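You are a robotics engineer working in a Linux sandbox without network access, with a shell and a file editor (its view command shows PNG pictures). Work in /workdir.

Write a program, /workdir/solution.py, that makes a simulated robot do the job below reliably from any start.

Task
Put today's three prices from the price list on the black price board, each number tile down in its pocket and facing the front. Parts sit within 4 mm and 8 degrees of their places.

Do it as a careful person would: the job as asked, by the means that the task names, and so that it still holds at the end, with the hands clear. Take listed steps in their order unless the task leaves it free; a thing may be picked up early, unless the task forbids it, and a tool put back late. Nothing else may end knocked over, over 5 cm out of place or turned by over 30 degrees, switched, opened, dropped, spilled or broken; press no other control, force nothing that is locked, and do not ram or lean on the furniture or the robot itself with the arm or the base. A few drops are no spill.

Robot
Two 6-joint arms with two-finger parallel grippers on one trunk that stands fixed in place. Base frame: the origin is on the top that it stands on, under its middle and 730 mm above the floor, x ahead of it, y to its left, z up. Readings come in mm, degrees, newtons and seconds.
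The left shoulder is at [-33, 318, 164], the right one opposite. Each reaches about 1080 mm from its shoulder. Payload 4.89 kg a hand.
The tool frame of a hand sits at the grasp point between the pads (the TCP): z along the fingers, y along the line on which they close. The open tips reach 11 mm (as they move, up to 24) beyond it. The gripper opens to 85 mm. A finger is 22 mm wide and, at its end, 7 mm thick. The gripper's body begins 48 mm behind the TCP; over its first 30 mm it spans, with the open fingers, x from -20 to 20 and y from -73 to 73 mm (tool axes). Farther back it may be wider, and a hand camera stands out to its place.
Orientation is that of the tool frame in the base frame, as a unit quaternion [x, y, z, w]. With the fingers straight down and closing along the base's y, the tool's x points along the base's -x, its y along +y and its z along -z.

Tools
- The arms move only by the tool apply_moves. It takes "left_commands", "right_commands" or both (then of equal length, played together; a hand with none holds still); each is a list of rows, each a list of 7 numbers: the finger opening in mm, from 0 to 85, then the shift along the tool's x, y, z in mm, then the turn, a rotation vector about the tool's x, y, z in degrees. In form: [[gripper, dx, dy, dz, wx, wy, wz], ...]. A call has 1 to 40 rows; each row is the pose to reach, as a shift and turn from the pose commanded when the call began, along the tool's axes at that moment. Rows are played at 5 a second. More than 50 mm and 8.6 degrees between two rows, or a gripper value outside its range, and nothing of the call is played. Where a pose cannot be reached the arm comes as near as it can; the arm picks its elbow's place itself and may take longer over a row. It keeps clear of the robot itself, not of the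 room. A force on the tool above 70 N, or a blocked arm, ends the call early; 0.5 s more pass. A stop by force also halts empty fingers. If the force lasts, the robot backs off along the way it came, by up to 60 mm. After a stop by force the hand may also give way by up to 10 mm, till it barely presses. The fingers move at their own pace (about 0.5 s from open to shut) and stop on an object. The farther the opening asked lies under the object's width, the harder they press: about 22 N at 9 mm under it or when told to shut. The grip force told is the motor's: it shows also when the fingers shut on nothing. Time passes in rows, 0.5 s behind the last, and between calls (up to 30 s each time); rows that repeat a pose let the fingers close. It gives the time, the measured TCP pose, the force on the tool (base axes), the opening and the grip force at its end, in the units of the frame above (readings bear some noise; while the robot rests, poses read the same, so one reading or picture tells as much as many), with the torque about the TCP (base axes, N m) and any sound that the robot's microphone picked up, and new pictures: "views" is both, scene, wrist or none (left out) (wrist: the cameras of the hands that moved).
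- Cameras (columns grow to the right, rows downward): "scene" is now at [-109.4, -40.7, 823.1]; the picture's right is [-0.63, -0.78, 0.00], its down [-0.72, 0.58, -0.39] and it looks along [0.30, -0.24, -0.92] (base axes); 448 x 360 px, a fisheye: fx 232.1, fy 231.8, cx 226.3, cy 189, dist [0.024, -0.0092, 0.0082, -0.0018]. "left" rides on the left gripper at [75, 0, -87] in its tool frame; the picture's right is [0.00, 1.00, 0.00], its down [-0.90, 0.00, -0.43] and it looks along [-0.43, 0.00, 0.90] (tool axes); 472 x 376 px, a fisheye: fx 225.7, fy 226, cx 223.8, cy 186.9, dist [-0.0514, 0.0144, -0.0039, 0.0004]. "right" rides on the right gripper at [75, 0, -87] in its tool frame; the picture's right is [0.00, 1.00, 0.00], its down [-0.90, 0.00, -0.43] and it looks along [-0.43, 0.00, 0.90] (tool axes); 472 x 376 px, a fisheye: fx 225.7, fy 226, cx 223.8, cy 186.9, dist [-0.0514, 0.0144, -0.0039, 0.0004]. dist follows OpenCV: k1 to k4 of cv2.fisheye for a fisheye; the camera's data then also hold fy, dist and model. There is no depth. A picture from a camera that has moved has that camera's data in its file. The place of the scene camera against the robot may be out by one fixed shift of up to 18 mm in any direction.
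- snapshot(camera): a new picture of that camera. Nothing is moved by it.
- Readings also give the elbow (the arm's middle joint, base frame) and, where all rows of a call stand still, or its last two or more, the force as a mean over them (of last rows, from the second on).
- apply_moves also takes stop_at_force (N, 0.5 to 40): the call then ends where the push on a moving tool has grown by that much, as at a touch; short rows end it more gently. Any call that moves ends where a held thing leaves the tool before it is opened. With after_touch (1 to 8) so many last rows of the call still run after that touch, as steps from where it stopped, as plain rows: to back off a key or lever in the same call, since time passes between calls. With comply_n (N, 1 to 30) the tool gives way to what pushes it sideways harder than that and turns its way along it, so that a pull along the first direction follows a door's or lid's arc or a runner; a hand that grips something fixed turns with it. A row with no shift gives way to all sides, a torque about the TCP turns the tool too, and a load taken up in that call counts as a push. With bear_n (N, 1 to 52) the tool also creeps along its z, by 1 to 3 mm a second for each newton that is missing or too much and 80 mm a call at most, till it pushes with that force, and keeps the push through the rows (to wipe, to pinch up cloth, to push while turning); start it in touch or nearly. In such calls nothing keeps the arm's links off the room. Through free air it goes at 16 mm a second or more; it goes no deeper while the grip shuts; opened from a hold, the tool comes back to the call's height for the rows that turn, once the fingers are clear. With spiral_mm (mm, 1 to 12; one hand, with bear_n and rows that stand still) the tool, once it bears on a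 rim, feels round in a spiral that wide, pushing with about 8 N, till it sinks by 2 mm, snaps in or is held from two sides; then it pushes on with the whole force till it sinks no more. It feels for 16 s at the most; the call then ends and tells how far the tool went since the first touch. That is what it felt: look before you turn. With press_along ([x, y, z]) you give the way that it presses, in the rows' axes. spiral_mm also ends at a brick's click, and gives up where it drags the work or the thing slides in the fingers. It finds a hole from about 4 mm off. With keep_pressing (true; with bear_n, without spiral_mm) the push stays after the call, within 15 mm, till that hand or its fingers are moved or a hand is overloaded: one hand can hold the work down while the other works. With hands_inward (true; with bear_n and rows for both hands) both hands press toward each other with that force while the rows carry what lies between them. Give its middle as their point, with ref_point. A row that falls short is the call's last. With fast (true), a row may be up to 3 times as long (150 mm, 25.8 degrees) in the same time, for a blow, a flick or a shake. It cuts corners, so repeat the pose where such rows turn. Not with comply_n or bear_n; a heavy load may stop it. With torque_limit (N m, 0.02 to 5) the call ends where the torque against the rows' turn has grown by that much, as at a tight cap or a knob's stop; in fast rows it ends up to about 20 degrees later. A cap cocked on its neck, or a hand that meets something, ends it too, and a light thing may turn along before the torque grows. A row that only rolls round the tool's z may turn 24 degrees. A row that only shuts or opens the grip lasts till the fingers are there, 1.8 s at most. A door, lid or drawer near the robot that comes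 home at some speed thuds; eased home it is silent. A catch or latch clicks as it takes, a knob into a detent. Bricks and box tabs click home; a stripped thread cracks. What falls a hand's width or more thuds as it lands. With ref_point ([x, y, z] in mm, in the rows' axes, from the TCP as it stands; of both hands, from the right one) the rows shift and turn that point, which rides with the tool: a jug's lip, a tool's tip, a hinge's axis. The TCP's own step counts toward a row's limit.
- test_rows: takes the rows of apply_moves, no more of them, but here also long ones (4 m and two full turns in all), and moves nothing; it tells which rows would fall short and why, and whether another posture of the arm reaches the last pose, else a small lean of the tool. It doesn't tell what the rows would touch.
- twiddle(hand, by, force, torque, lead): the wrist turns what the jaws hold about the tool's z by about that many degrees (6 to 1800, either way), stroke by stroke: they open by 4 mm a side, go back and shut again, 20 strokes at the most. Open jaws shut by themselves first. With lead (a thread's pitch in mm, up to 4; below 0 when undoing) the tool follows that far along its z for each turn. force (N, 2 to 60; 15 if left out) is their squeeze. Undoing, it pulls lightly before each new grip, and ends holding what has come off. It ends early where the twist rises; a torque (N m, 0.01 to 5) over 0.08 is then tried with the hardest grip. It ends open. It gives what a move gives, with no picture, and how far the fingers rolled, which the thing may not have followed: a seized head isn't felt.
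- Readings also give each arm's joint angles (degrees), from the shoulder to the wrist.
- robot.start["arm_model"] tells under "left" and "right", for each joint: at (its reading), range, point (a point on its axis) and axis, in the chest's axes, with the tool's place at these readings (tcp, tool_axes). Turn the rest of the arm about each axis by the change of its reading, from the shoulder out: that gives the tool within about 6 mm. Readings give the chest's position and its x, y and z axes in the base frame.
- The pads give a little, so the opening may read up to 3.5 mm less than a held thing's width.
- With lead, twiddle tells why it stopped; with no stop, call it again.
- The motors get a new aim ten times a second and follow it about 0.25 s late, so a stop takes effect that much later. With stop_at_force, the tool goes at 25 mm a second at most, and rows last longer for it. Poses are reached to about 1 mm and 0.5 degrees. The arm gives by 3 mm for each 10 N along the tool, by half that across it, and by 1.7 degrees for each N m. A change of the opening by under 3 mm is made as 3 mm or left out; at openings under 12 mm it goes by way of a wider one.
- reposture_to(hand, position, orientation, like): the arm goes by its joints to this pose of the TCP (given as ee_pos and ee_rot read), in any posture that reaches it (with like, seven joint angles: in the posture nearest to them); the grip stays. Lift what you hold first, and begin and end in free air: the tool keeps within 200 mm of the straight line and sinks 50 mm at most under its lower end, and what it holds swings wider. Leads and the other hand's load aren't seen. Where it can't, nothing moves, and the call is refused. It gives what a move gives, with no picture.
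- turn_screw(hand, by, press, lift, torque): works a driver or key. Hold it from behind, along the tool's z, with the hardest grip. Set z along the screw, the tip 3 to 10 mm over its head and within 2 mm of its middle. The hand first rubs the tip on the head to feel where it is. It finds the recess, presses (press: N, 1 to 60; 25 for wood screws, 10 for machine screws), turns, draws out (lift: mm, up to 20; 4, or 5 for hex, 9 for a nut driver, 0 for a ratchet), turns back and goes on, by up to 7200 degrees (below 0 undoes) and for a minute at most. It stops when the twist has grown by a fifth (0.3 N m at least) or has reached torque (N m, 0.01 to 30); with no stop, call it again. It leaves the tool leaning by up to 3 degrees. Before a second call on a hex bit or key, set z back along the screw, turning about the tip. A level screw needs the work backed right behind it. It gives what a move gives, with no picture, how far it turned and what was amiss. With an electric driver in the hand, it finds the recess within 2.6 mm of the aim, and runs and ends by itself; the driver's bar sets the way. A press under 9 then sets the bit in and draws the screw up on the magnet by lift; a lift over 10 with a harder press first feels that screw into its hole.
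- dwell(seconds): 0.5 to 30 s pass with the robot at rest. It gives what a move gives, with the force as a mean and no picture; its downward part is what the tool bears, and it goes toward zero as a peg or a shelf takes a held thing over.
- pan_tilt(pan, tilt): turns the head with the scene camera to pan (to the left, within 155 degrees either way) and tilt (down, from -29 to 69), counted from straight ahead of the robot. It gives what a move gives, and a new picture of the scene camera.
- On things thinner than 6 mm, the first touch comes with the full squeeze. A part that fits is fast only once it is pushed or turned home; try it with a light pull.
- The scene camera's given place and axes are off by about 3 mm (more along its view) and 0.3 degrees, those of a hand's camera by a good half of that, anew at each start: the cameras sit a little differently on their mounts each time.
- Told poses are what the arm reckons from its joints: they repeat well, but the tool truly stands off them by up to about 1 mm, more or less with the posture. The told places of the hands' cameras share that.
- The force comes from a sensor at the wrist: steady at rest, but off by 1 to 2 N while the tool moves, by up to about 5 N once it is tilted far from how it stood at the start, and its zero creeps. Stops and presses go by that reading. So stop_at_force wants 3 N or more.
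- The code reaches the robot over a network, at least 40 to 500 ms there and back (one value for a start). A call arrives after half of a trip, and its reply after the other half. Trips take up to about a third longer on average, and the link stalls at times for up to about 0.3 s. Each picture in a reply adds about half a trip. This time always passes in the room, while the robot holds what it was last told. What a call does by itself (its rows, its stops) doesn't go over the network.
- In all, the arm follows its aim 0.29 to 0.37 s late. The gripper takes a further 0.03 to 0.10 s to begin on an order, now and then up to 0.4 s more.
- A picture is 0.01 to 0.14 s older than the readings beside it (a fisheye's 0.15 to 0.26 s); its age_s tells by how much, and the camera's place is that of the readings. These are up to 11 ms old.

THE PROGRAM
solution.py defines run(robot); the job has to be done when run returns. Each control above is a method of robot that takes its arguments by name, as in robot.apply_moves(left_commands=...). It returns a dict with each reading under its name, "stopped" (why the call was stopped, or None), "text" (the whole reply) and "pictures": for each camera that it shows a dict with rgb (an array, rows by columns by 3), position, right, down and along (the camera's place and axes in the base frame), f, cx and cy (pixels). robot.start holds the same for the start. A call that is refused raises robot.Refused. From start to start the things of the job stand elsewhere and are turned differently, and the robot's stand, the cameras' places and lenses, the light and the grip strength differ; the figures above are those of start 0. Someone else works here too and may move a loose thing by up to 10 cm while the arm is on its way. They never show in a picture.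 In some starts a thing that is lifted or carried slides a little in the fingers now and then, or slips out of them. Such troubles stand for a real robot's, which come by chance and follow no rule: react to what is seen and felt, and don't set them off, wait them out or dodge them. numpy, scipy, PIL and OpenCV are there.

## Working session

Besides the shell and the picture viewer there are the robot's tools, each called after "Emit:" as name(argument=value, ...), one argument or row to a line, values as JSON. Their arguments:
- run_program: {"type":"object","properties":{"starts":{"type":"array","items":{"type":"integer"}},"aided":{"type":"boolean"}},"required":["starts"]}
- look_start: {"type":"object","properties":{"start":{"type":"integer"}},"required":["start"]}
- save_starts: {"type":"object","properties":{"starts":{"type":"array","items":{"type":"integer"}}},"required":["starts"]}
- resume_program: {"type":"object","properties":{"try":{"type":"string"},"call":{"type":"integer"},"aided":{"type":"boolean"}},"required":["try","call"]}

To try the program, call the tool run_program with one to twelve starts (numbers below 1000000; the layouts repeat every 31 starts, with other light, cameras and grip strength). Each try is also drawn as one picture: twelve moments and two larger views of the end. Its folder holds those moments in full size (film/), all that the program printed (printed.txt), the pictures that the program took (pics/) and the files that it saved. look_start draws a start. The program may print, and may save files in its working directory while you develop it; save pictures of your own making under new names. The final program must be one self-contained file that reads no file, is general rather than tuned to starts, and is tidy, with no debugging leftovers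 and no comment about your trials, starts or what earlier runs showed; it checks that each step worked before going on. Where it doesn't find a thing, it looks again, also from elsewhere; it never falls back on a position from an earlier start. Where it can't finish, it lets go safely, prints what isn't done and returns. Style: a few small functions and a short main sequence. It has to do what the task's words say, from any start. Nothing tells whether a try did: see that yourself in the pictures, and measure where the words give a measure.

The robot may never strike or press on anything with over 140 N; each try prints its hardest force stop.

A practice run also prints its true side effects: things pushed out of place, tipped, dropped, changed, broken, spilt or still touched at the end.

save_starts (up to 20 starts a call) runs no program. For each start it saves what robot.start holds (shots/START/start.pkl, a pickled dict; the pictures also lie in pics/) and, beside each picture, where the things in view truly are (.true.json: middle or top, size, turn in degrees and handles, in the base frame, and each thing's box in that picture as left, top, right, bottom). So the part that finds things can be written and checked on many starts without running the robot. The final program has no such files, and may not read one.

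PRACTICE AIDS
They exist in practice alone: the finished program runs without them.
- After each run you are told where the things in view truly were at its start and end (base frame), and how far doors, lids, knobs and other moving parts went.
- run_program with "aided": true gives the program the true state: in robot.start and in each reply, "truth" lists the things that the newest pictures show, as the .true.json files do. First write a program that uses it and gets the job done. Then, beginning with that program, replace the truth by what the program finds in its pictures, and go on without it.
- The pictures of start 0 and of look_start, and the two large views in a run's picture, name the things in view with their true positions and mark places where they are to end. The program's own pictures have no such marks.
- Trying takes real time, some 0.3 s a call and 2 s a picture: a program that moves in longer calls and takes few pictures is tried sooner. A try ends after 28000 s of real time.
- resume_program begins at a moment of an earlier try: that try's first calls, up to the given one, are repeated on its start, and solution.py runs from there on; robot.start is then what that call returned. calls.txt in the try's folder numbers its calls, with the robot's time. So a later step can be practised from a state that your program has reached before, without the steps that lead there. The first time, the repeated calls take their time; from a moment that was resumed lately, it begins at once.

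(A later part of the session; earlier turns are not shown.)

View /workdir/view/x.png

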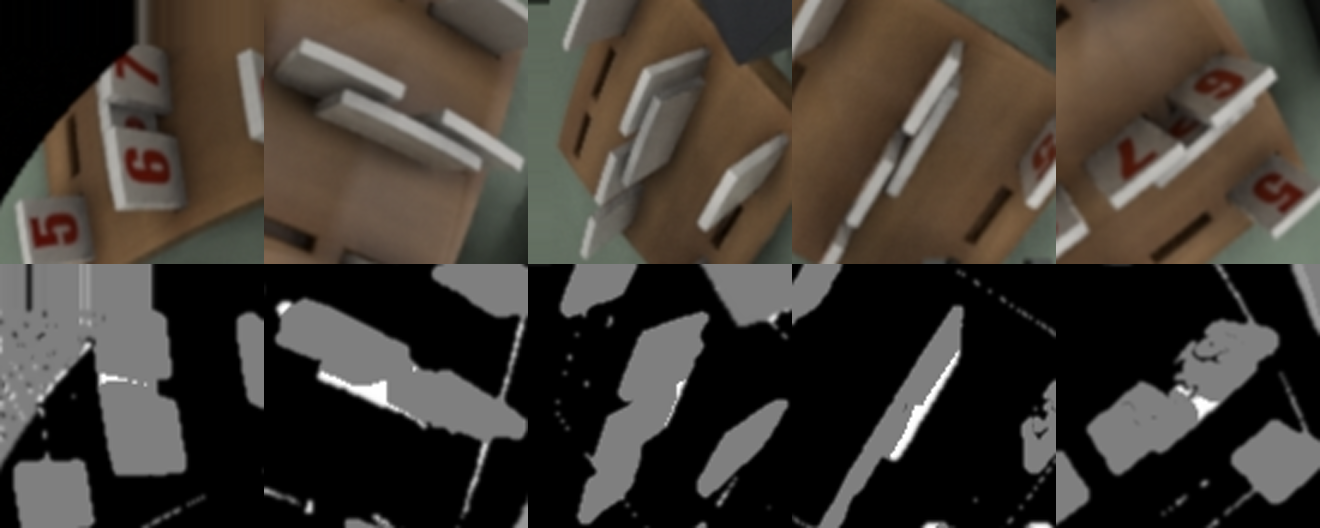

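```bash
cd /workdir; cat build.sh; wc -l src/*; cat src/job.py
```

```text
#!/bin/sh
# usage: build.sh [extra dev files]
cd /workdir && cat src/geo.py src/things.py src/view.py src/read.py src/arm.py src/cell.py src/loose.py src/plan.py src/job.py "$@" > solution.py && python -c "import solution" && wc -l solution.py
  173 src/arm.py
  200 src/cell.py
  110 src/geo.py
  273 src/job.py
  169 src/loose.py
  144 src/plan.py
   55 src/read.py
   35 src/things.py
  147 src/view.py
 1306 total


# ---------------------------------------------------------------- handling tiles

STUCK = -1


def leave(cell, grasp):
    """Opens the fingers and draws the hand back."""
    cell.arm.grip(grasp.opening)
    cell.arm.move(backed(cell.arm.tool(), HOVER), step=15)


def take_hold(cell, thing, key, grasp):
    """Looks at the tile from just above it, feels down, with the fingers wide if there is room, and shuts them."""
    arm = cell.arm
    arm.opening = grasp.opening
    cell.go(backed(thing.place(key) @ grasp.T, HOVER))
    if thing.parts and not cell.refit(arm.view(), thing) and not thing.reviewed:
        raise Mishap
    goal = thing.place(key) @ grasp.T
    cell.forget(thing, key)
    narrow, wide = (arm.room(cell.boxes(), [goal, backed(goal, 35)], hand_shape(opening))
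                    for opening in (grasp.opening, grasp.opening + 12))
    arm.opening += 12 if wide >= min(narrow, 3) else 0
    if arm.move(backed(goal, 38)) and arm.feel(goal, 4) < 5:
        arm.grip(max(grasp.width - 10, 0), holding=True)
    if abs(arm.reading('opening') - grasp.width) > 4:
        leave(cell, grasp)
        raise Mishap(goal)


def pick(cell, thing, key, grasp, lift):
    take_hold(cell, thing, key, grasp)
    cell.arm.move(*[thing.place(key) @ T for T in lift], step=12)


def insert(cell, grasp, thing, key):
    """Feels the held tile down into a pocket or slot and lets go; tells whether it went in."""
    arm, goal = cell.arm, thing.place(key) @ grasp.T
    for spiral in (4, 8):
        cell.go(raised(goal, HOVER), grasp.load)
        touch = arm.feel(raised(goal, -2), 2) - 2
        if touch < MOST_SLIDE + 13:
            arm.play([arm.tool()] * 5, bear_n=8, press_along=(-arm.tool()[2, :3]).tolist(),
                     **({'spiral_mm': spiral} if touch > 2.5 else {}))
        left = (arm.tool() - goal)[2, 3]
        if left < 8 or touch - left > 10:
            leave(cell, grasp)
            thing.digits[key] = None
            return True
        arm.move(raised(arm.tool(), HOVER - left), step=12)
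    return False


def set_down(cell, grasp, target, digit):
    """Feels the held tile down onto the table, lets go and looks how it has come to rest."""
    goal = target @ grasp.T
    cell.go(raised(goal, HOVER), grasp.load)
    cell.arm.feel(raised(goal, -12), 2.5)
    leave(cell, grasp)
    find_tile(cell, target, digit)


def put_aside(cell, grasp, digit):
    """Sets the held tile down anywhere on the bare table."""
    for stances in STANCES:
        for target in islice(table_targets(cell, stances, cell.arm.tool()[:3, 3], grasp), 10):
            if can_put(cell.arm, cell.boxes(), [cell.arm.tool()], grasp, target):
                return set_down(cell, grasp, target, digit)
    raise Unfinished('there is no place to set a tile down')


def draw_out(cell, holder):
    """Draws a holder that stands too near an arm's base a little way out, by one of its tiles."""
    base = min((arm.base for arm in cell.arms), key=lambda base: norm(holder.T[:3, 3] - base))
    away = (holder.T[:3, 3] - base) / norm(holder.T[:3, 3] - base)
    shifts = [pose(40 * pose(z=turn)[:3, :3] @ away) for turn in (0, 25, -25, 50, -50)]
    outline = surface(holder.boxes(), 10)
    shift = next((T for T in shifts if distance(cell.boxes(holder), apply(T, outline)).min() > 5), None)
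    for arm in cell.arms_for(holder.T[:3, 3]) if shift is not None and not holder.drawn else ():
        for key in sorted(holder.digits, key=norm):
            tile, boxes = holder.place(key), cell.boxes(holder) + holder.boxes(key)
            for grasp in grasps(arm, boxes, [tile], [0])[:4]:
                if grasp.room(arm, cell.boxes(holder), shift @ tile) > 3 and way_out(arm, boxes, tile, grasp):
                    digit = holder.digits[key]
                    take_hold(cell, holder, key, grasp)
                    arm.feel(shift @ arm.tool(), 3)
                    holder.digits[key] = digit
                    holder.T, holder.drawn = arm.tool() @ inv(holder.places[key] @ grasp.T), True
                    return leave(cell, grasp)
    raise Unfinished('a tile is out of reach')


def drag(cell, tile):
    """Presses the fingertips on a loose tile and drags it toward free space; tells whether it could."""
    plan = cell.drags_left and plan_drag(cell, tile)
    if plan:
        arm, (touch, shift) = cell.arm, plan
        arm.grip(FINGERTIPS)
        cell.go(backed(touch, HOVER))
        arm.move(backed(touch, 38))
        arm.feel(backed(touch, -8), 3)
        arm.play(arm.path([arm.tool(), shift @ arm.tool()], 4), bear_n=6, press_along=(-arm.tool()[2, :3]).tolist())
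        cell.things.remove(tile)
        cell.drags_left -= 1
        arm.move(backed(arm.tool(), HOVER), step=15)
        find_tile(cell, shift @ tile.T)
    return bool(plan)


def transfer(cell, thing, key, into, place):
    """Moves an upright tile into a pocket or slot, or aside if it sticks; tells whether there was a way to."""
    digit, plan = thing.digits[key], plan_move(cell, thing, key, into.place(place))
    if plan:
        pick(cell, thing, key, *plan[:2])
        if not insert(cell, plan[0], into, place):
            put_aside(cell, plan[0], digit)
    return bool(plan)


def return_spare(cell, holder, key):
    """Puts the tile that was just taken from a slot back if it shows a digit that no price has."""
    tile = cell.things[-1]
    digit = tile.digits[0]
    if digit not in (None, *cell.wanted.values()) and upright(tile.T):
        transfer(cell, tile, 0, holder, key)
        if key in holder.digits:
            holder.digits[key] = digit


def restand(cell, thing, key, near, dodges):
    """Moves a tile to the bare table near a point, in the best stance that it can; tells whether it could."""
    digit = thing.digits[key]
    for stances in STANCES:
        if plan := plan_move(cell, thing, key, aside=partial(table_targets, cell, stances, near), dodges=dodges):
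            pick(cell, thing, key, *plan[:2])
            set_down(cell, plan[0], plan[2], digit)
            return True
    return False


def advance(cell, pocket, digit):
    """Moves the tile for a pocket one step on: into the pocket if it can, else into a better stance on the table."""
    if not cell.sources(digit):
        raise Unfinished(f'there is no tile with a {digit}')
    thing, key = cell.sources(digit)[0]
    tile = thing.place(key)
    ready = thing.digits[key] == digit and upright(tile)
    if ready and transfer(cell, thing, key, cell.board, pocket):
        return
    near = BETWEEN_ARMS if ready and thing not in cell.holders else tile[:3, 3]
    if restand(cell, thing, key, near, CENTRED):
        if thing in cell.holders:
            return_spare(cell, thing, key)
    elif thing in cell.holders:
        draw_out(cell, thing)
    elif not (drag(cell, thing) or restand(cell, thing, key, near, OFF_CENTRE)):
        thing.digits[key] = STUCK


def let_go(cell):
    """Lowers a tile that is still held onto what lies below it, and opens the fingers."""
    arm = cell.arm
    if arm and arm.holding:
        with suppress(Mishap):
            while arm.feel(raised(arm.tool(), -80), 4) < 2:
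                pass
        arm.grip(max(arm.reading('opening') + 13, NARROW))
        arm.move(backed(arm.tool(), HOVER), step=15)
        return True
    return False


def fill(cell, pocket, digit):
    """Brings a tile with the digit into the pocket, and follows what slips or is moved on the way."""
    for _ in range(16):
        if pocket in cell.board.digits:
            return
        try:
            advance(cell, pocket, digit)
        except Mishap as mishap:
            if mishap.args:
                find_tile(cell, *mishap.args, astray=True)
            else:
                cell.review()
    raise Unfinished(f'a {digit} would not go into its pocket')


# ---------------------------------------------------------------- the job

def attempt(cell, step, *arguments):
    """Runs a step. If it cannot be finished, says why and frees the hand, so that other steps may go on."""
    try:
        step(cell, *arguments)
    except Unfinished as reason:
        print('Setback:', reason)
        if let_go(cell):
            attempt(cell, find_tile, cell.arm.tool())


def take_stock(cell):
    """Places the pockets for each hand and reads the holders."""
    for arm, holder in zip(cell.arms, sorted(cell.holders, key=lambda holder: -holder.T[1, 3])):
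        attempt(cell, Cell.calibrate, arm)
        attempt(cell, Cell.read_holder, holder)


def find_strays(cell):
    """Looks again at the tiles that are lying about, and for others that got away."""
    for tile in [thing for thing in cell.things if not thing.parts]:
        cell.things.remove(tile)
        attempt(cell, find_tile, tile.T)
    for _ in range(3):
        if (spot := new_white(cell)) is None:
            return
        find_tile(cell, pose(spot))


def check(cell, price):
    """Reads the tiles of one price afresh; one that does not show right, down in its pocket, counts as loose."""
    board = cell.board
    filled = [pocket for pocket in price if pocket in board.digits]
    if filled:
        board.digits.update(dict.fromkeys(filled))
        cell.read_tiles(board, filled)
    for pocket in filled:
        if board.digits.get(pocket) != price[pocket]:
            board.digits.pop(pocket, None)
            attempt(cell, find_tile, board.place(pocket))


def set_price(cell, price):
    """Fills the empty pockets of one row and checks them, twice if need be."""
    for _ in range(2):
        empty = [pocket for pocket in price if pocket not in cell.board.digits]
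        for pocket in sorted(empty, key=lambda pocket: cell.remoteness(price[pocket])):
            attempt(cell, fill, pocket, price[pocket])
        if empty:
            attempt(cell, check, price)


def fill_board(cell):
    """Sets the three prices, the front one first, and checks them all again; gives the pockets that are not right."""
    digits = cell.wanted
    prices = [{pocket: digits[pocket] for pocket in digits if pocket[0] == row} for row in range(3)]
    for step, price in product((set_price, check), prices):
        attempt(cell, step, price)
    return [pocket for pocket in digits if cell.board.digits.get(pocket) != digits[pocket]]


def set_prices(cell):
    cell.survey()
    take_stock(cell)
    cell.wanted = cell.read_prices()
    wrong = fill_board(cell)
    for _ in range(2):
        if wrong:
            attempt(cell, find_strays)
            take_stock(cell)
            wrong = fill_board(cell)
    if wrong:
        raise Unfinished(f'these pockets (row from the front, place from the right) are not right: {wrong}')


def run(robot):
    cell = Cell(robot)
    try:
        set_prices(cell)
    except (Unfinished, robot.Refused) as reason:
        print('The prices are not all set:', reason)
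        let_go(cell)
    attempt(cell, Cell.use, None)
```

```bash
cd /workdir; cat src/loose.py; cat src/cell.py
```

```text
# ---------------------------------------------------------------- finding a loose tile

RING_VIEWS = [(230, azimuth, 55) for azimuth in (0, 120, 240)] + [(230, 0, 85)] + [
    (250, azimuth, 55) for azimuth in (60, 180, 300)]
FLIPS = [pose(), pose(x=180), pose(y=180), pose(z=180)]


class Evidence:
    """Where a view shows white that no known thing explains (1), and where no white, not even in shade (-1)."""

    def __init__(self, view, boxes):
        depth, paint = (values.reshape(view.rgb.shape[:2]) for values in cast(boxes, view.eye, view.rays()))
        explained = cv2.dilate(np.isin(paint, (WHITE, PRINT)).astype(np.uint8), np.ones((7, 7)))
        white = view.paints[..., WHITE]
        _, patches, sizes, _ = cv2.connectedComponentsWithStats((white > .5) * (1 - explained))
        explained[(sizes[patches, cv2.CC_STAT_AREA] > 3500) & (patches > 0)] = 1
        self.view, self.depth = view, cv2.dilate(depth, np.ones((3, 3)))
        light, black = view.rgb[..., 1], view.paints[..., BLACK]
        self.dark = black * (light < 1.25 * np.median([*light[paint == BLACK], .4]))
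        self.votes = np.minimum(2 * white + 1.2 * black - .2 * self.dark - 1, 1 - explained)

    def at(self, points, lit=1):
        """The votes on a tile's being at the points; none where they are hidden. Only a lit side cannot look dark."""
        u, v, seen = self.view.project(points)
        pixels = np.rint(v).astype(int), np.rint(u).astype(int)
        seen &= norm(points - self.view.eye, axis=-1) < self.depth[pixels] + 3
        return (self.votes[pixels] - lit * self.dark[pixels]) * seen


@cache
def tile_skin():
    """Points on a tile's six sides, and their outward normals, each as long as its share of the area."""
    points, normals = [], []
    for axis, sign in product(range(3), (-1, 1)):
        ticks = [(np.arange(count) + .5) / count - .5 for count in (2, 8, 12)]
        ticks[axis] = [sign / 2]
        side = grid(*ticks) * TILE
        points.append(side)
        normals.append(np.tile(sign * np.eye(3)[axis] * TILE.prod() / TILE[axis] / len(side), (len(side), 1)))
    return np.concatenate(points), np.concatenate(normals)


def coverage(evidence, options):
    """For each pose of a tile, the area in mm² of unexplained white that it covers, less that of other paints."""
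    points, normals = tile_skin()
    points, normals, total = apply(options, points), normals @ options[:, :3, :3].swapaxes(1, 2), 0
    lit = np.clip(normals[..., 2] / norm(normals, axis=-1), .2, 1)
    for item in evidence:
        rays = item.view.eye - points
        total += (item.at(points, lit) * np.maximum((normals * rays).sum(-1), 0) / norm(rays, axis=-1)).sum(-1)
    return total / len(evidence)


def ground(boxes, point):
    """The height of what lies below a point."""
    return point[2] - cast(boxes, point, -UP[None])[0][0]


def at_rest(T, boxes):
    """The pose set level if it nearly is or has nothing to lean on, and then down on what lies just below."""
    axis, points = np.argmax(abs(T[2, :3])), apply(T, TILE_POINTS)
    if abs(T[2, axis]) < np.cos(np.radians(13)) and distance(boxes, points).min() < 10 and points[:, 2].min() > -3:
        return T
    T = T.copy()
    T[:3, :3] = Rotation.align_vectors(UP, T[:3, axis] * np.sign(T[2, axis]))[0].as_matrix() @ T[:3, :3]
    below = ground(boxes, T[:3, 3] + 10 * UP)
    drop = T[2, 3] - TILE[axis] / 2 - below
    return raised(T, -drop) if abs(drop) < (6 if below > 1 else 12) else T


def white_spots(evidence, near):
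    """The three points round about a point on whose unexplained white the views agree best."""
    side = np.arange(-160, 161, 4.)
    cells = grid(near[0] + side, near[1] + side, np.arange(2, 150, 4.))
    votes = np.maximum(np.mean([item.at(cells) for item in evidence], 0) - .2, 0)
    votes = gaussian_filter(votes.reshape(len(side), len(side), -1) ** 2, 2.5).ravel()
    for _ in range(3):
        middle = cells[np.argmax(votes)]
        votes[norm(cells - middle, axis=1) < 40] = 0
        yield middle


def overlap(board, options):
    """For each pose of a tile, how much it would stick in the board elsewhere than in a pocket."""
    pockets = Thing([], POCKETS, board.T, dict.fromkeys(POCKETS)).boxes()
    gaps = distance(board.boxes(), apply(options, TILE_CORE).reshape(-1, 3)).reshape(len(options), -1)
    return np.maximum(TILE[0] / 2 - gaps, 0).sum(1) * (distance(pockets, options[:, :3, 3]) > 3)


def fit_tile(evidence, board, boxes, middle):
    """The pose of a tile near the point that best explains the views, and the area that it explains."""
    def score(options):
        inside = distance(boxes, options[:, :3, 3]) < 1
        return coverage(evidence, options) - 999 * inside - 8 * overlap(board, options)
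    turns = [pose(z=z, y=y, x=x) for z, y, x in product(range(0, 180, 18), range(-90, 90, 30), (0, 90))]
    shifts = poses(grid((-4, 0, 4), (-9, 0, 9), range(-20, 21, 10), [0], [0], [0]))
    firsts = np.array([options[np.argmax(score(options))] for options in (pose(middle) @ T @ shifts for T in turns)])
    fits = np.array([climb(score, T, np.repeat((4, 14), 3), 14) for T in firsts[np.argsort(-score(firsts))[:8]]])
    T = at_rest(fits[np.argmax(score(fits))], boxes)
    turn = pose(-T[:3, 3]) @ T
    T = climb(lambda options: score(options @ turn), pose(T[:3, 3]), np.array([2, 2, 0, 0, 0, 3]), 10) @ turn
    return T, score(T[None])[0]


def best_tile(cell, views, near):
    """The likeliest tile in the views. The board's lettering, the list's rim and the robot's feet are no tiles."""
    feet = [box(base, (120, 120, 400), WHITE) for base in (0 * UP, *(arm.base for arm in cell.arms))]
    boxes = cell.boxes() + feet + Thing([LETTERING], {}, cell.board.T).boxes()
    rim = [(T, half + 10 * (half > 9), WHITE) for T, half, _ in cell.card.boxes()]
    evidence = [Evidence(view, boxes + rim) for view in views]
    fits = [fit_tile(evidence, cell.board, boxes, middle) for middle in white_spots(evidence, near)]
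    return max(fits, key=lambda pair: pair[1])


def seated(cell, T):
    """The pose of the holder's slot in which a tile at about this pose stands, if any; else the same pose."""
    seats = [holder.place(key) @ flip for holder, key, flip in product(cell.holders, SLOTS, FLIPS)]
    return next((seat for seat in seats if apart(seat, T) < 10), T)


def turned_right(cell, T, views, left_at, digit):
    """Which way round the tile is, and its digit: as it was left, as the views show, or else face down and unread."""
    options = [T @ flip for flip in FLIPS]
    as_left = [option for option in options if apart(option, left_at) < 20]
    if as_left and digit is not None:
        return as_left[0], digit
    backs = [way * T[:3, 0] for way in (1, -1) if abs(T[2, 0]) < .8]
    squarely = (islice(cell.views(pose(z=np.degrees(np.arctan2(y, x))), apply(T, TILE_POINTS), FRONT_VIEWS), 2)
                for x, y, _ in backs)
    for view in chain(*squarely, views):
        for option in options:
            if (digit := read_tile(view, option)) is not None:
                return option, digit
    return max(as_left or options, key=lambda option: option[2, 0] + option[2, 2] / 10), None


def new_white(cell):
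    """The place where a new look from above shows something white on what was bare table."""
    cell.review()
    spots = grid(np.arange(-150, 750, 5.), np.arange(-800, 500, 5.), [3.])
    gain = cell.scene.shows(spots, WHITE) * cell.first_scene.shows(spots, GREEN)
    gain = uniform_filter((gain * (cell.scene.expects(cell.boxes(), spots)[1] == GREEN)).reshape(180, -1), 5)
    return spots[np.argmax(gain)] if gain.max() > .6 else None


def spot_tile(cell, near):
    """The pose of a tile round about a point and the views that show it, or None. It follows up what it glimpses."""
    for _ in range(3):
        near = np.r_[near[:2], ground(cell.boxes(), near * (1, 1, 0) + 200 * UP) + 15]
        views = list(islice(cell.views(pose(), near + grid(*[(-35, 35)] * 2, [0]), RING_VIEWS), 5))
        T, area = best_tile(cell, views, near) if len(views) > 1 else (pose(near), 0)
        if norm((T[:3, 3] - near)[:2]) < 50:
            return (seated(cell, T), views) if area > 100 and T[2, 3] > 0 else None
        near = T[:3, 3]
    return None


def find_tile(cell, left_at, digit=None, astray=False):
    """Adds a tile to the things. It is sought where it was last, then all over the table; if astray, in reverse."""
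    for all_over in (astray, not astray):
        near = new_white(cell) if all_over else left_at[:3, 3]
        if near is not None and (found := spot_tile(cell, near)):
            tile = Thing([], {0: pose()}, found[0], {0: None})
            cell.things.append(tile)
            tile.T, tile.digits[0] = turned_right(cell, *found, left_at, digit)
            return
    raise Unfinished('a tile that got away was not found again')


# ---------------------------------------------------------------- the robot among the things

SPOTS = grid(np.arange(0, 680, 15.), np.arange(-720, 450, 15.), [0.])
FRONT_VIEWS = [(away, azimuth, 48) for away in (210, 280) for azimuth in (0, -30, 30, -55, 55)]
STEEP_VIEWS = [(away, azimuth, 64) for away in (150, 200) for azimuth in (0, -40, 40)]


class Cell:
    """The two arms, of which one at most is over the table, and what is known of the things."""

    def __init__(self, robot):
        self.robot, self.things, self.walls, self.arm = robot, [], [], None
        self.arms, self.drags_left, self.wanted = [Arm(robot, 'left'), Arm(robot, 'right')], 10, {}

    def boxes(self, without=None):
        return self.walls + [part for thing in self.things if thing is not without for part in thing.boxes()]

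    def sources(self, digit):
        """The things and places to take a digit from: loose tiles first, unread ones last."""
        options = [(thing, key) for thing in self.things if thing is not self.board
                   for key, shown in thing.digits.items() if shown in (digit, None)]
        return sorted(options, key=lambda pair: (pair[0] in self.holders, pair[0].digits[pair[1]] is None, pair[1]))

    def remoteness(self, digit):
        base = (self.arm or self.arms[0]).base
        return [norm(thing.T[:3, 3] - base) * (thing in self.holders) for thing, _ in self.sources(digit)]

    def forget(self, thing, key):
        del thing.digits[key]
        if not thing.parts:
            self.things.remove(thing)

    def go(self, goal, load=None):
        """Takes the working hand to the goal, by a higher way if it is stopped. load is its shape with a tile."""
        arm = self.arm
        shape, spare = (hand_shape(arm.opening), 0) if load is None else (load, MOST_SLIDE)
        for floor in (0, 120, 240):
            stops = arm.route(self.boxes(), shape, arm.tool(), goal, floor=floor, spare=spare)
            if stops and arm.move(*stops):
                return
            arm.move(backed(arm.tool(), 30), step=15)
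        raise Unfinished(f'the {arm.name} arm finds no free way')

    def use(self, arm):
        """Swings the working arm out of the way and this one, if any, in."""
        if arm is self.arm:
            return
        if self.arm:
            self.go(self.arm.cartesian(380, -10, 450) if self.arm.side > 0 else self.arm.cartesian(290, 10, 560))
        for swinging, place in ((self.arm, (270, 157, 600)), (arm, (290, 10, 560))):
            if swinging and swinging.side < 0 and not swinging.move(swinging.cartesian(*place)):
                raise Unfinished('the right arm is blocked')
        self.arm = arm

    def arms_for(self, point):
        """Brings in the arms that may reach the point one after the other, the likelier first."""
        for arm in sorted(self.arms, key=lambda arm: norm(point - arm.base) - 250 * (arm is self.arm)):
            if norm(point - arm.base) < 900:
                self.use(arm)
                yield arm

    def view_from(self, options):
        """A view from the first of a few tool poses that the working arm can take and leave again, or None."""
        arm, boxes, shape = self.arm, self.boxes(), hand_shape(self.arm.opening)
        for T in islice((T for T in options if arm.room(boxes, [T], shape) > 2 * TRAVEL_GAP), 4):
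            stops = arm.route(boxes, shape, arm.tool(), T, after=[T, arm.aloft(T)])
            if stops:
                return arm.view() if arm.move(*stops) else None
        return None

    def look(self, points, eye):
        """A view of the points from the eye's place, or None."""
        arm = self.arm
        x, y, _ = points.mean(0) - eye
        aimed, now = pose(eye, z=np.degrees(np.arctan2(y, x))), arm.polar(arm.tool())
        options = [aimed @ pose(y=-tilt, z=turn) @ DOWN @ pose(-arm.mount)
                   for tilt in (0, 25, 50) for turn in range(0, 360, 45)]
        options = [T for T in options if arm.sees(T, points)]
        return self.view_from(sorted(options, key=lambda T: 2 * slant(T) + norm((arm.polar(T) - now)[3:])))

    def views(self, T, points, angles):
        """Views of the points from round about them: each by distance, azimuth from T's front and elevation."""
        middle = points.mean(0)
        for _ in self.arms_for(middle):
            for away, azimuth, elevation in angles:
                view = self.look(points, middle - away * (T @ pose(z=azimuth, y=elevation))[:3, 0])
                if view:
                    yield view

    def refit(self, view, thing):
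        """Corrects the thing's pose by the view; tells whether the view shows it well enough for that."""
        before, others = thing.T, self.boxes(thing)
        if (fit(view, thing, others) < .6 or apart(before, thing.T) > 45
                or thing in self.holders and stray_wood(view, thing, others) > .15):
            thing.T = before
            return False
        thing.reviewed = False
        return True

    def calibrate(self, arm):
        """Looks down on the pockets with the wrist rolled four ways, to place both them and the hand's camera."""
        self.use(arm)
        board, middle = self.board, pose((50, 60, 0))
        options = [board.T @ middle @ pose(190 * UP, z=roll) @ DOWN @ pose((-40, 0, 0)) for roll in range(0, 360, 90)]
        arm.camera_error = np.zeros(3)
        shots = [(T, view) for T in sorted(options, key=lambda T: arm.polar(T)[5])
                 if (view := self.view_from([T])) and self.refit(view, board)]
        if not shots:
            raise Unfinished(f'the {arm.name} hand cannot see the pockets')
        found, rise = [], np.median([seeming_rise(view, board, self.boxes(board)) for _, view in shots])
        for _, view in shots:
            view.eye -= rise * UP
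            self.refit(view, board)
            found.append(vector(board.T @ middle))
        equations = [np.c_[np.eye(2), -T[:2, :2]] for T, _ in shots] + [.3 * np.eye(4)[2:]]
        x, y, *error = np.linalg.lstsq(np.vstack(equations), np.r_[np.array(found)[:, :2].ravel(), 0, 0])[0]
        arm.camera_error, board.T = np.r_[error, rise], pose((x, y, 0), z=np.median(found, 0)[5]) @ inv(middle)

    def overview(self, pan=0):
        self.use(None)
        return View(self.robot.pan_tilt(pan=pan, tilt=66)['pictures']['scene'], on_hand=False)

    def survey(self):
        """Finds the board, the tile holders and the price list from above."""
        for self.arm in self.arms:
            self.use(None)
        for pan in (0, -20, 20):
            self.scene, self.things = self.overview(pan), []
            self.walls = [wall_behind(self.scene)]
            for parts, places, least in ((BOARD, POCKETS, .45), *[(HOLDER, SLOTS, .45)] * 2, (CARD, {}, .6)):
                thing = Thing(parts, places, pose((300, -130, 0)), dict.fromkeys(places if parts is HOLDER else ()))
                if search(self.scene, thing, self.boxes(), SPOTS, 60) > least:
                    self.things.append(thing)
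            if len(self.things) == 4:
                self.board, *self.holders, self.card = self.things
                self.first_scene = self.scene
                return
        raise Unfinished('the board, the two tile holders and the price list were not all found')

    def review(self):
        """Looks from above again and follows what has been moved. A shift that most things share is the camera's."""
        self.scene = self.overview()
        twins = {thing: Thing(thing.parts, {}, thing.T) for thing in (self.board, *self.holders, self.card)}
        for thing, twin in twins.items():
            fit(self.scene, twin, self.boxes(thing))
        error = np.median([(thing.T - twin.T)[:3, 3] for thing, twin in twins.items()], 0)
        for view in (self.scene, self.first_scene):
            view.eye = view.camera['position'] + error
        for thing in (*self.holders, self.card):
            others, twin = self.boxes(thing), Thing(thing.parts, {}, thing.T)
            to_beat = max(likeness(self.scene, twin, others, 4000)(thing.T[None])[0] + .05, .45)
            near = SPOTS[norm(SPOTS - thing.T[:3, 3], axis=1) < 160]
            if search(self.scene, twin, others, near, 30) > to_beat and apart(twin.T, thing.T) > 20:
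                thing.T = twin.T
            thing.reviewed = True

    def read_prices(self):
        """The digit that each pocket is to show."""
        for _ in range(3):
            points = apply(self.card.T @ PRICE_COLUMN, grid([0], [-80, 90], [-95, 90]))
            for view in islice(self.views(self.card.T, points, list(product((260, 330), (0, -20, 20), (47, 62)))), 4):
                self.refit(view, self.card)
                digits = read_list(view, self.card)
                if digits.keys() == POCKETS.keys() and None not in digits.values():
                    return digits
            self.review()
        raise Unfinished('the price list could not be read')

    def read_tiles(self, thing, keys, angles=FRONT_VIEWS, most=5):
        """Notes the digit at each of these places, or that it is empty; tells whether it saw the thing."""
        seen, unread, upper = False, set(keys), grid(range(-4, 5, 2), (-9, 0, 9), (15, 20, 25))
        points = np.concatenate([apply(thing.place(key), grid([0], [-16, 16], [0, 25])) for key in keys])
        for view in islice(self.views(thing.T, points, angles), most):
            if thing is not self.board and not self.refit(view, thing):
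                continue
            seen = True
            for key in list(unread):
                digit = read_tile(view, thing.place(key), 2.5 if thing is self.board else 4.5)
                if digit is not None:
                    thing.digits[key] = digit
                elif sum(view.shows(apply(thing.place(key), upper), paint).mean() for paint in (WOOD, GREEN)) > .8:
                    thing.digits.pop(key, None)
                else:
                    continue
                unread.remove(key)
            if not unread:
                break
        return seen

    def read_holder(self, holder):
        keys = [key for key in SLOTS if distance(self.boxes(holder), holder.place(key)[None, :3, 3])[0] > 0]
        for _ in range(3):
            if self.read_tiles(holder, keys):
                for key in [key for key, digit in holder.digits.items() if digit is None]:
                    self.read_tiles(holder, [key], STEEP_VIEWS, 2)
                return
            self.review()
        raise Unfinished('a tile holder could not be seen from near by')
```

```bash
cd /workdir; cat src/geo.py src/things.py src/view.py
```

```text
"""Sets the prices of the price list on the price board, tile by tile.

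Lengths are in mm and angles in degrees. Poses are 4 x 4 matrices.
A thing's x points to its back, its y to its left and its z up.
"""
from contextlib import suppress
from functools import cache, partial
from itertools import chain, islice, pairwise, product

import cv2
import numpy as np
from numpy.linalg import inv, norm
from scipy.ndimage import gaussian_filter, uniform_filter
from scipy.spatial.transform import Rotation


class Unfinished(Exception):
    """The job cannot be carried on."""


class Mishap(Exception):
    """A step went wrong. If a tile is astray, the argument is a pose near which it was last."""


# ---------------------------------------------------------------- geometry

GREEN, WOOD, WHITE, BLACK, YELLOW, PRINT = range(6)
UP = np.array([0., 0., 1.])


def pose(at=(0, 0, 0), **turns):
    """A shift, followed by turns about the named axes."""
    T = np.eye(4)
    T[:3, 3] = at
    for axis, angle in turns.items():
        T[:3, :3] = T[:3, :3] @ Rotation.from_euler(axis, angle, degrees=True).as_matrix()
    return T


def poses(vectors):
    """Poses from rows of a shift and a rotation vector."""
    vectors = np.array(vectors, float)
    T = np.tile(np.eye(4), (len(vectors), 1, 1))
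    T[:, :3, 3] = vectors[:, :3]
    T[:, :3, :3] = Rotation.from_rotvec(vectors[:, 3:], degrees=True).as_matrix()
    return T


def vector(T):
    return np.r_[T[:3, 3], Rotation.from_matrix(T[:3, :3]).as_rotvec(degrees=True)]


def apart(A, B):
    """How far two poses lie apart, with a degree counted as a millimetre."""
    return norm(vector(inv(A) @ B))


def raised(T, rise):
    return pose(rise * UP) @ T


def apply(T, points):
    return points @ T[..., :3, :3].swapaxes(-1, -2) + T[..., None, :3, 3]


def grid(*axes):
    return np.stack(np.meshgrid(*axes, indexing='ij'), -1).reshape(-1, len(axes))


def box(centre, size, paint=BLACK, **turns):
    return pose(centre, **turns), np.array(size) / 2, paint


def surface(boxes, spacing):
    """Points all over the boxes."""
    points = []
    for T, half, _ in boxes:
        unit = grid(*[np.linspace(-1, 1, int(2 * h / spacing) + 2) for h in half])
        points.append(apply(T, unit[abs(unit).max(1) == 1] * half))
    return np.concatenate(points)


def cast(boxes, eye, rays):
    """How far each ray goes till it meets a box or the table, and the paint there."""
    depth = eye[2] / np.maximum(-rays[:, 2], 1e-3)
    paint = np.full(len(rays), GREEN)
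    for T, half, colour in boxes:
        to = T[:3, 3] - eye
        near = np.flatnonzero(rays @ to > (np.sqrt(to @ to - half @ half) if to @ to > half @ half else -np.inf))
        along = rays[near] @ T[:3, :3] + 1e-9
        middle, spread = to @ T[:3, :3] / along, half / abs(along)
        enter, leave = (middle - spread).max(1), (middle + spread).min(1)
        hit = (0 < enter) & (enter < leave) & (enter < depth[near])
        depth[near[hit]], paint[near[hit]] = enter[hit], colour
    return depth, paint


def distance(boxes, points):
    """Distance of each point from the nearest box; zero inside one."""
    least, columns = np.full(len(points), np.inf), np.ascontiguousarray(points.T)
    for T, half, _ in boxes:
        out = abs(T[:3, :3].T @ (columns - T[:3, 3:])) - half[:, None]
        least = np.minimum(least, (np.maximum(out, 0) ** 2).sum(0))
    return np.sqrt(least)


def room(boxes, points, radii=0):
    """The least room between balls round the points and the boxes or the table."""
    gaps = distance(boxes, points.reshape(-1, 3)).reshape(points.shape[:-1])
    return (np.minimum(gaps, points[..., 2]) - radii).min()


# ---------------------------------------------------------------- the things

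TILE = np.array([5., 32., 50.])
TILE_POINTS = surface([box((0, 0, 0), TILE)], 8)
TILE_CORE = grid([0], (-13.5, 0, 13.5), (-22.5, -7.5, 7.5, 22.5))
POCKETS = {(row, k): pose((50 * row, 40 * k, 33 + 36 * row))
           for row, count in enumerate((3, 4, 4)) for k in range(count)}
SLOTS = {(row, k): pose((55 * row, 45 * k, 32)) for row in (-1, 0, 1) for k in (-1, 0, 1)}
BOARD = [part for row in range(3) for part in (
    box((12.5 + 50 * row, 129, 11 + 18 * row), (50, 310, 22 + 36 * row)),
    box((50 * row, 212.5, 39 + 36 * row), (5, 133, 36), YELLOW))]
BOARD += [part for T in POCKETS.values() for part in (
    box(T[:3, 3] - 11 * UP, (13, 39.5, .2), WHITE), box(T[:3, 3] - 11 * UP, (7.5, 34, .3)))]
LETTERING = box((-12.5, 129, 11), (1, 250, 16), WHITE)
HOLDER = [box((0, 0, 9), (150, 144, 18), WOOD)]
CARD = [box((0, 0, 134), (3, 420, 300), WHITE, y=27), box((-7, 0, 120), (4, 380, 150), PRINT, y=27),
        box((96, 0, 133), (3, 420, 272), WHITE, y=-12), box((28, 0, 1), (192, 420, 2), WHITE)]
PRICE_COLUMN = pose((-4.5, -125, 125), y=27)


class Thing:
    """Boxes at a pose, with places for tiles. digits holds the tiles that stand there: None till one is read."""

    def __init__(self, parts, places, T, digits=()):
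        self.parts, self.places, self.T, self.digits = parts, places, T, dict(digits)
        self.reviewed = self.drawn = False

    def place(self, key):
        return self.T @ self.places[key]

    def boxes(self, without=None):
        tiles = [(self.places[key], TILE / 2, WHITE) for key in self.digits if key != without]
        return [(self.T @ T, half, paint) for T, half, paint in self.parts + tiles]


# ---------------------------------------------------------------- seeing

class Camera:
    """A fisheye camera at the place where it took a picture."""

    def __init__(self, picture, on_hand=True):
        self.camera, self.on_hand = picture, on_hand
        self.eye = np.array(picture['position'], float)
        self.axes = np.array([picture[key] for key in ('right', 'down', 'along')], float)

    def project(self, points):
        """Columns and rows of the points, and whether they are in the picture, clear of the hand."""
        c = self.camera
        x, y, z = np.moveaxis((points - self.eye) @ self.axes.T, -1, 0)
        radius = np.hypot(x, y) + 1e-9
        angle = np.arctan2(radius, z)
        scale = angle * np.polyval([*c['dist'][::-1], 1], angle ** 2) / radius
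        u, v = c['f'] * x * scale + c['cx'], c['fy'] * y * scale + c['cy']
        rows, columns = c['rgb'].shape[:2]
        seen = (angle < 1.02) & (u > 0) & (u < columns - 1) & (v > 0) & (v < rows - 1)
        if self.on_hand:
            seen &= v - c['cy'] < np.clip(.7 * abs(u - c['cx']) - 25, 12, 50)
        return u * seen, v * seen, seen

    def rays(self):
        """The direction in which each pixel looks, row by row."""
        c = self.camera
        v, u = grid(*map(np.arange, c['rgb'].shape[:2])).T
        x, y = (u - c['cx']) / c['f'], (v - c['cy']) / c['fy']
        angle = bent = np.hypot(x, y) + 1e-9
        for _ in range(5):
            angle = bent / np.polyval([*c['dist'][::-1], 1], angle ** 2)
        return np.c_[x * np.sin(angle) / bent, y * np.sin(angle) / bent, np.cos(angle)] @ self.axes

    def expects(self, boxes, points):
        """What should be seen in the direction of each point: its place and its paint."""
        rays = (points - self.eye) / norm(points - self.eye, axis=1, keepdims=True)
        depth, paint = cast(boxes, self.eye, rays)
        return self.eye + rays * depth[:, None], paint


class View(Camera):
    """A picture, balanced on the green of the table, whose pixels are sorted into paints."""

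    def __init__(self, picture, on_hand=True):
        super().__init__(picture, on_hand)
        self.rgb = picture['rgb'].astype(np.float32) + 1
        smooth = cv2.GaussianBlur(self.rgb, (0, 0), 2).reshape(-1, 3)
        smooth = smooth[(smooth[:, 1] > smooth[:, 1].max() / 4) & (smooth[:, 2] > .6 * smooth[:, 1])]
        greenness = smooth[:, 1] / smooth[:, ::2].max(1)
        self.rgb /= np.median(smooth[greenness >= np.percentile(greenness, 90)], 0)
        r, light, b = np.log(cv2.GaussianBlur(self.rgb, (0, 0), .6)).transpose(2, 0, 1)
        r, b = r - light, b - light
        paint = np.select([(b < -.4) & (r < .3), (r > .1) & (r < .6) & (b < np.clip(.4 * r - .11, -.05, -.01)),
                           r > .4, b - r > .4, (r + .7 * b < .08) & (light > -.9),
                           light - 7 * np.clip(b - .12, -.05, .06) < -.45],
                          [YELLOW, WOOD, WHITE, BLACK, GREEN, BLACK], WHITE)
        paints = np.eye(PRINT + 1, dtype=np.float32)[paint]
        ink = (b > .16) & (r > 0) & (cv2.dilate(light, np.ones((5, 5))) > np.maximum(light + .3, .1))
        paints[..., PRINT] = cv2.dilate(ink.astype(np.uint8), np.ones((9, 9)))
        self.paints = cv2.GaussianBlur(paints, (0, 0), .8)

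    def shows(self, points, paint, unseen=0.):
        """How much the picture shows that paint at each point."""
        u, v, seen = self.project(points)
        return np.where(seen, self.paints[np.rint(v).astype(int), np.rint(u).astype(int), paint], unseen)

    def face(self, T, lefts, heights):
        """The colours on the y-z plane of a pose, as seen squarely from its front."""
        points = apply(T, grid([0.], heights, lefts)[:, [0, 2, 1]]).reshape(len(heights), -1, 3)
        u, v, _ = self.project(points)
        return cv2.remap(self.rgb, u.astype(np.float32), v.astype(np.float32), cv2.INTER_LINEAR)


def climb(score, T, spread, rounds):
    """Improves a pose by ever smaller random nudges, each along a few of its axes."""
    random = np.random.default_rng(0)
    for k in range(rounds):
        nudges = random.normal(size=(50, 6)) * (random.random((50, 6)) < .6) * spread * .8 ** k
        options = T @ poses(np.r_[np.zeros((1, 6)), nudges])
        T = options[np.argmax(score(options))]
    return T


def likeness(view, thing, others, count):
    """A function that tells, from 0 to 1, how well poses of the thing agree with the view."""
    random = np.random.default_rng(0)
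    boxes = thing.boxes()
    aims = np.concatenate([apply(T, random.uniform(-1, 1, (count // len(boxes), 3)) * (half + 2 + half.max() / 6))
                           for T, half, _ in boxes])
    points, paint = view.expects(boxes + others, aims)
    keep = view.project(points)[2] & (distance(others, points) > .1) & (distance(boxes, points) < 70)
    points, paint = apply(inv(thing.T), points[keep]), paint[keep]
    members = paint[:, None] == np.arange(PRINT + 1)
    counts = members.sum(0)
    weights = np.sqrt(counts) / max(np.sqrt(counts).sum(), 1)

    def score(options):
        agreement = view.shows(apply(options, points), paint, .3) @ members / np.maximum(counts, 1)
        return np.exp(np.log(.05 + .95 * agreement) @ weights) * (len(points) > count / 10)
    return score


def fit(view, thing, others, freedom=(1, 1, 0, 0, 0, .6)):
    """Moves the thing's model onto what the view shows; gives the likeness."""
    for size in (9, 4, 2):
        score = likeness(view, thing, others, 4000)
        thing.T = climb(score, thing.T, size * np.array(freedom), 11)
    return score(thing.T[None])[0]


def seeming_rise(view, thing, others):
    """How far above the table the view makes the thing seem to stand."""
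    twin = Thing(thing.parts, thing.places, thing.T, thing.digits)
    fit(view, twin, others, freedom=(1, 1, .7, 0, 0, .6))
    return twin.T[2, 3]


def stray_wood(view, thing, others):
    """The share of wood that the view shows on the bare table round the thing, or lacks on it."""
    points = apply(thing.T, grid(*[np.arange(-130, 131, 5)] * 2, [9]))
    paint = view.expects(thing.boxes() + others, points)[1]
    wood = points[(paint == WOOD) & view.project(points)[2]]
    return (view.shows(points[paint == GREEN], WOOD).sum() + view.shows(wood, GREEN).sum()) / max(len(wood), 1)


def search(view, thing, others, spots, most_turn):
    """Tries the thing on all free spots, turned either way from how it stands; gives the best likeness."""
    score = likeness(view, thing, [], 250)
    spots = spots[distance(others, spots) > 30]
    turns = vector(thing.T)[5] + np.arange(-most_turn, most_turn + 1, 10)
    turned = [poses(np.c_[spots, np.tile((0, 0, turn), (len(spots), 1))]) for turn in turns]
    firsts = np.array([options[np.argmax(score(options))] for options in turned])
    found = []
    for thing.T in firsts[np.argsort(-score(firsts))[:4]]:
        found.append((fit(view, thing, others) * (distance(others, thing.T[None, :3, 3])[0] > 30), thing.T))
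    best, thing.T = max(found, key=lambda pair: pair[0])
    return best


def wall_behind(view):
    """A box for the wall, which stands where the green of the table ends, with a margin."""
    ahead = np.arange(1000, 250, -5.)
    green = view.shows(grid(ahead, np.arange(-600, 600, 10), [0]), GREEN).reshape(len(ahead), -1).mean(1)
    return box((ahead[np.argmax(green > green.max() / 3)] + 30, 0, 500), (100, 3000, 1000), WHITE)
```

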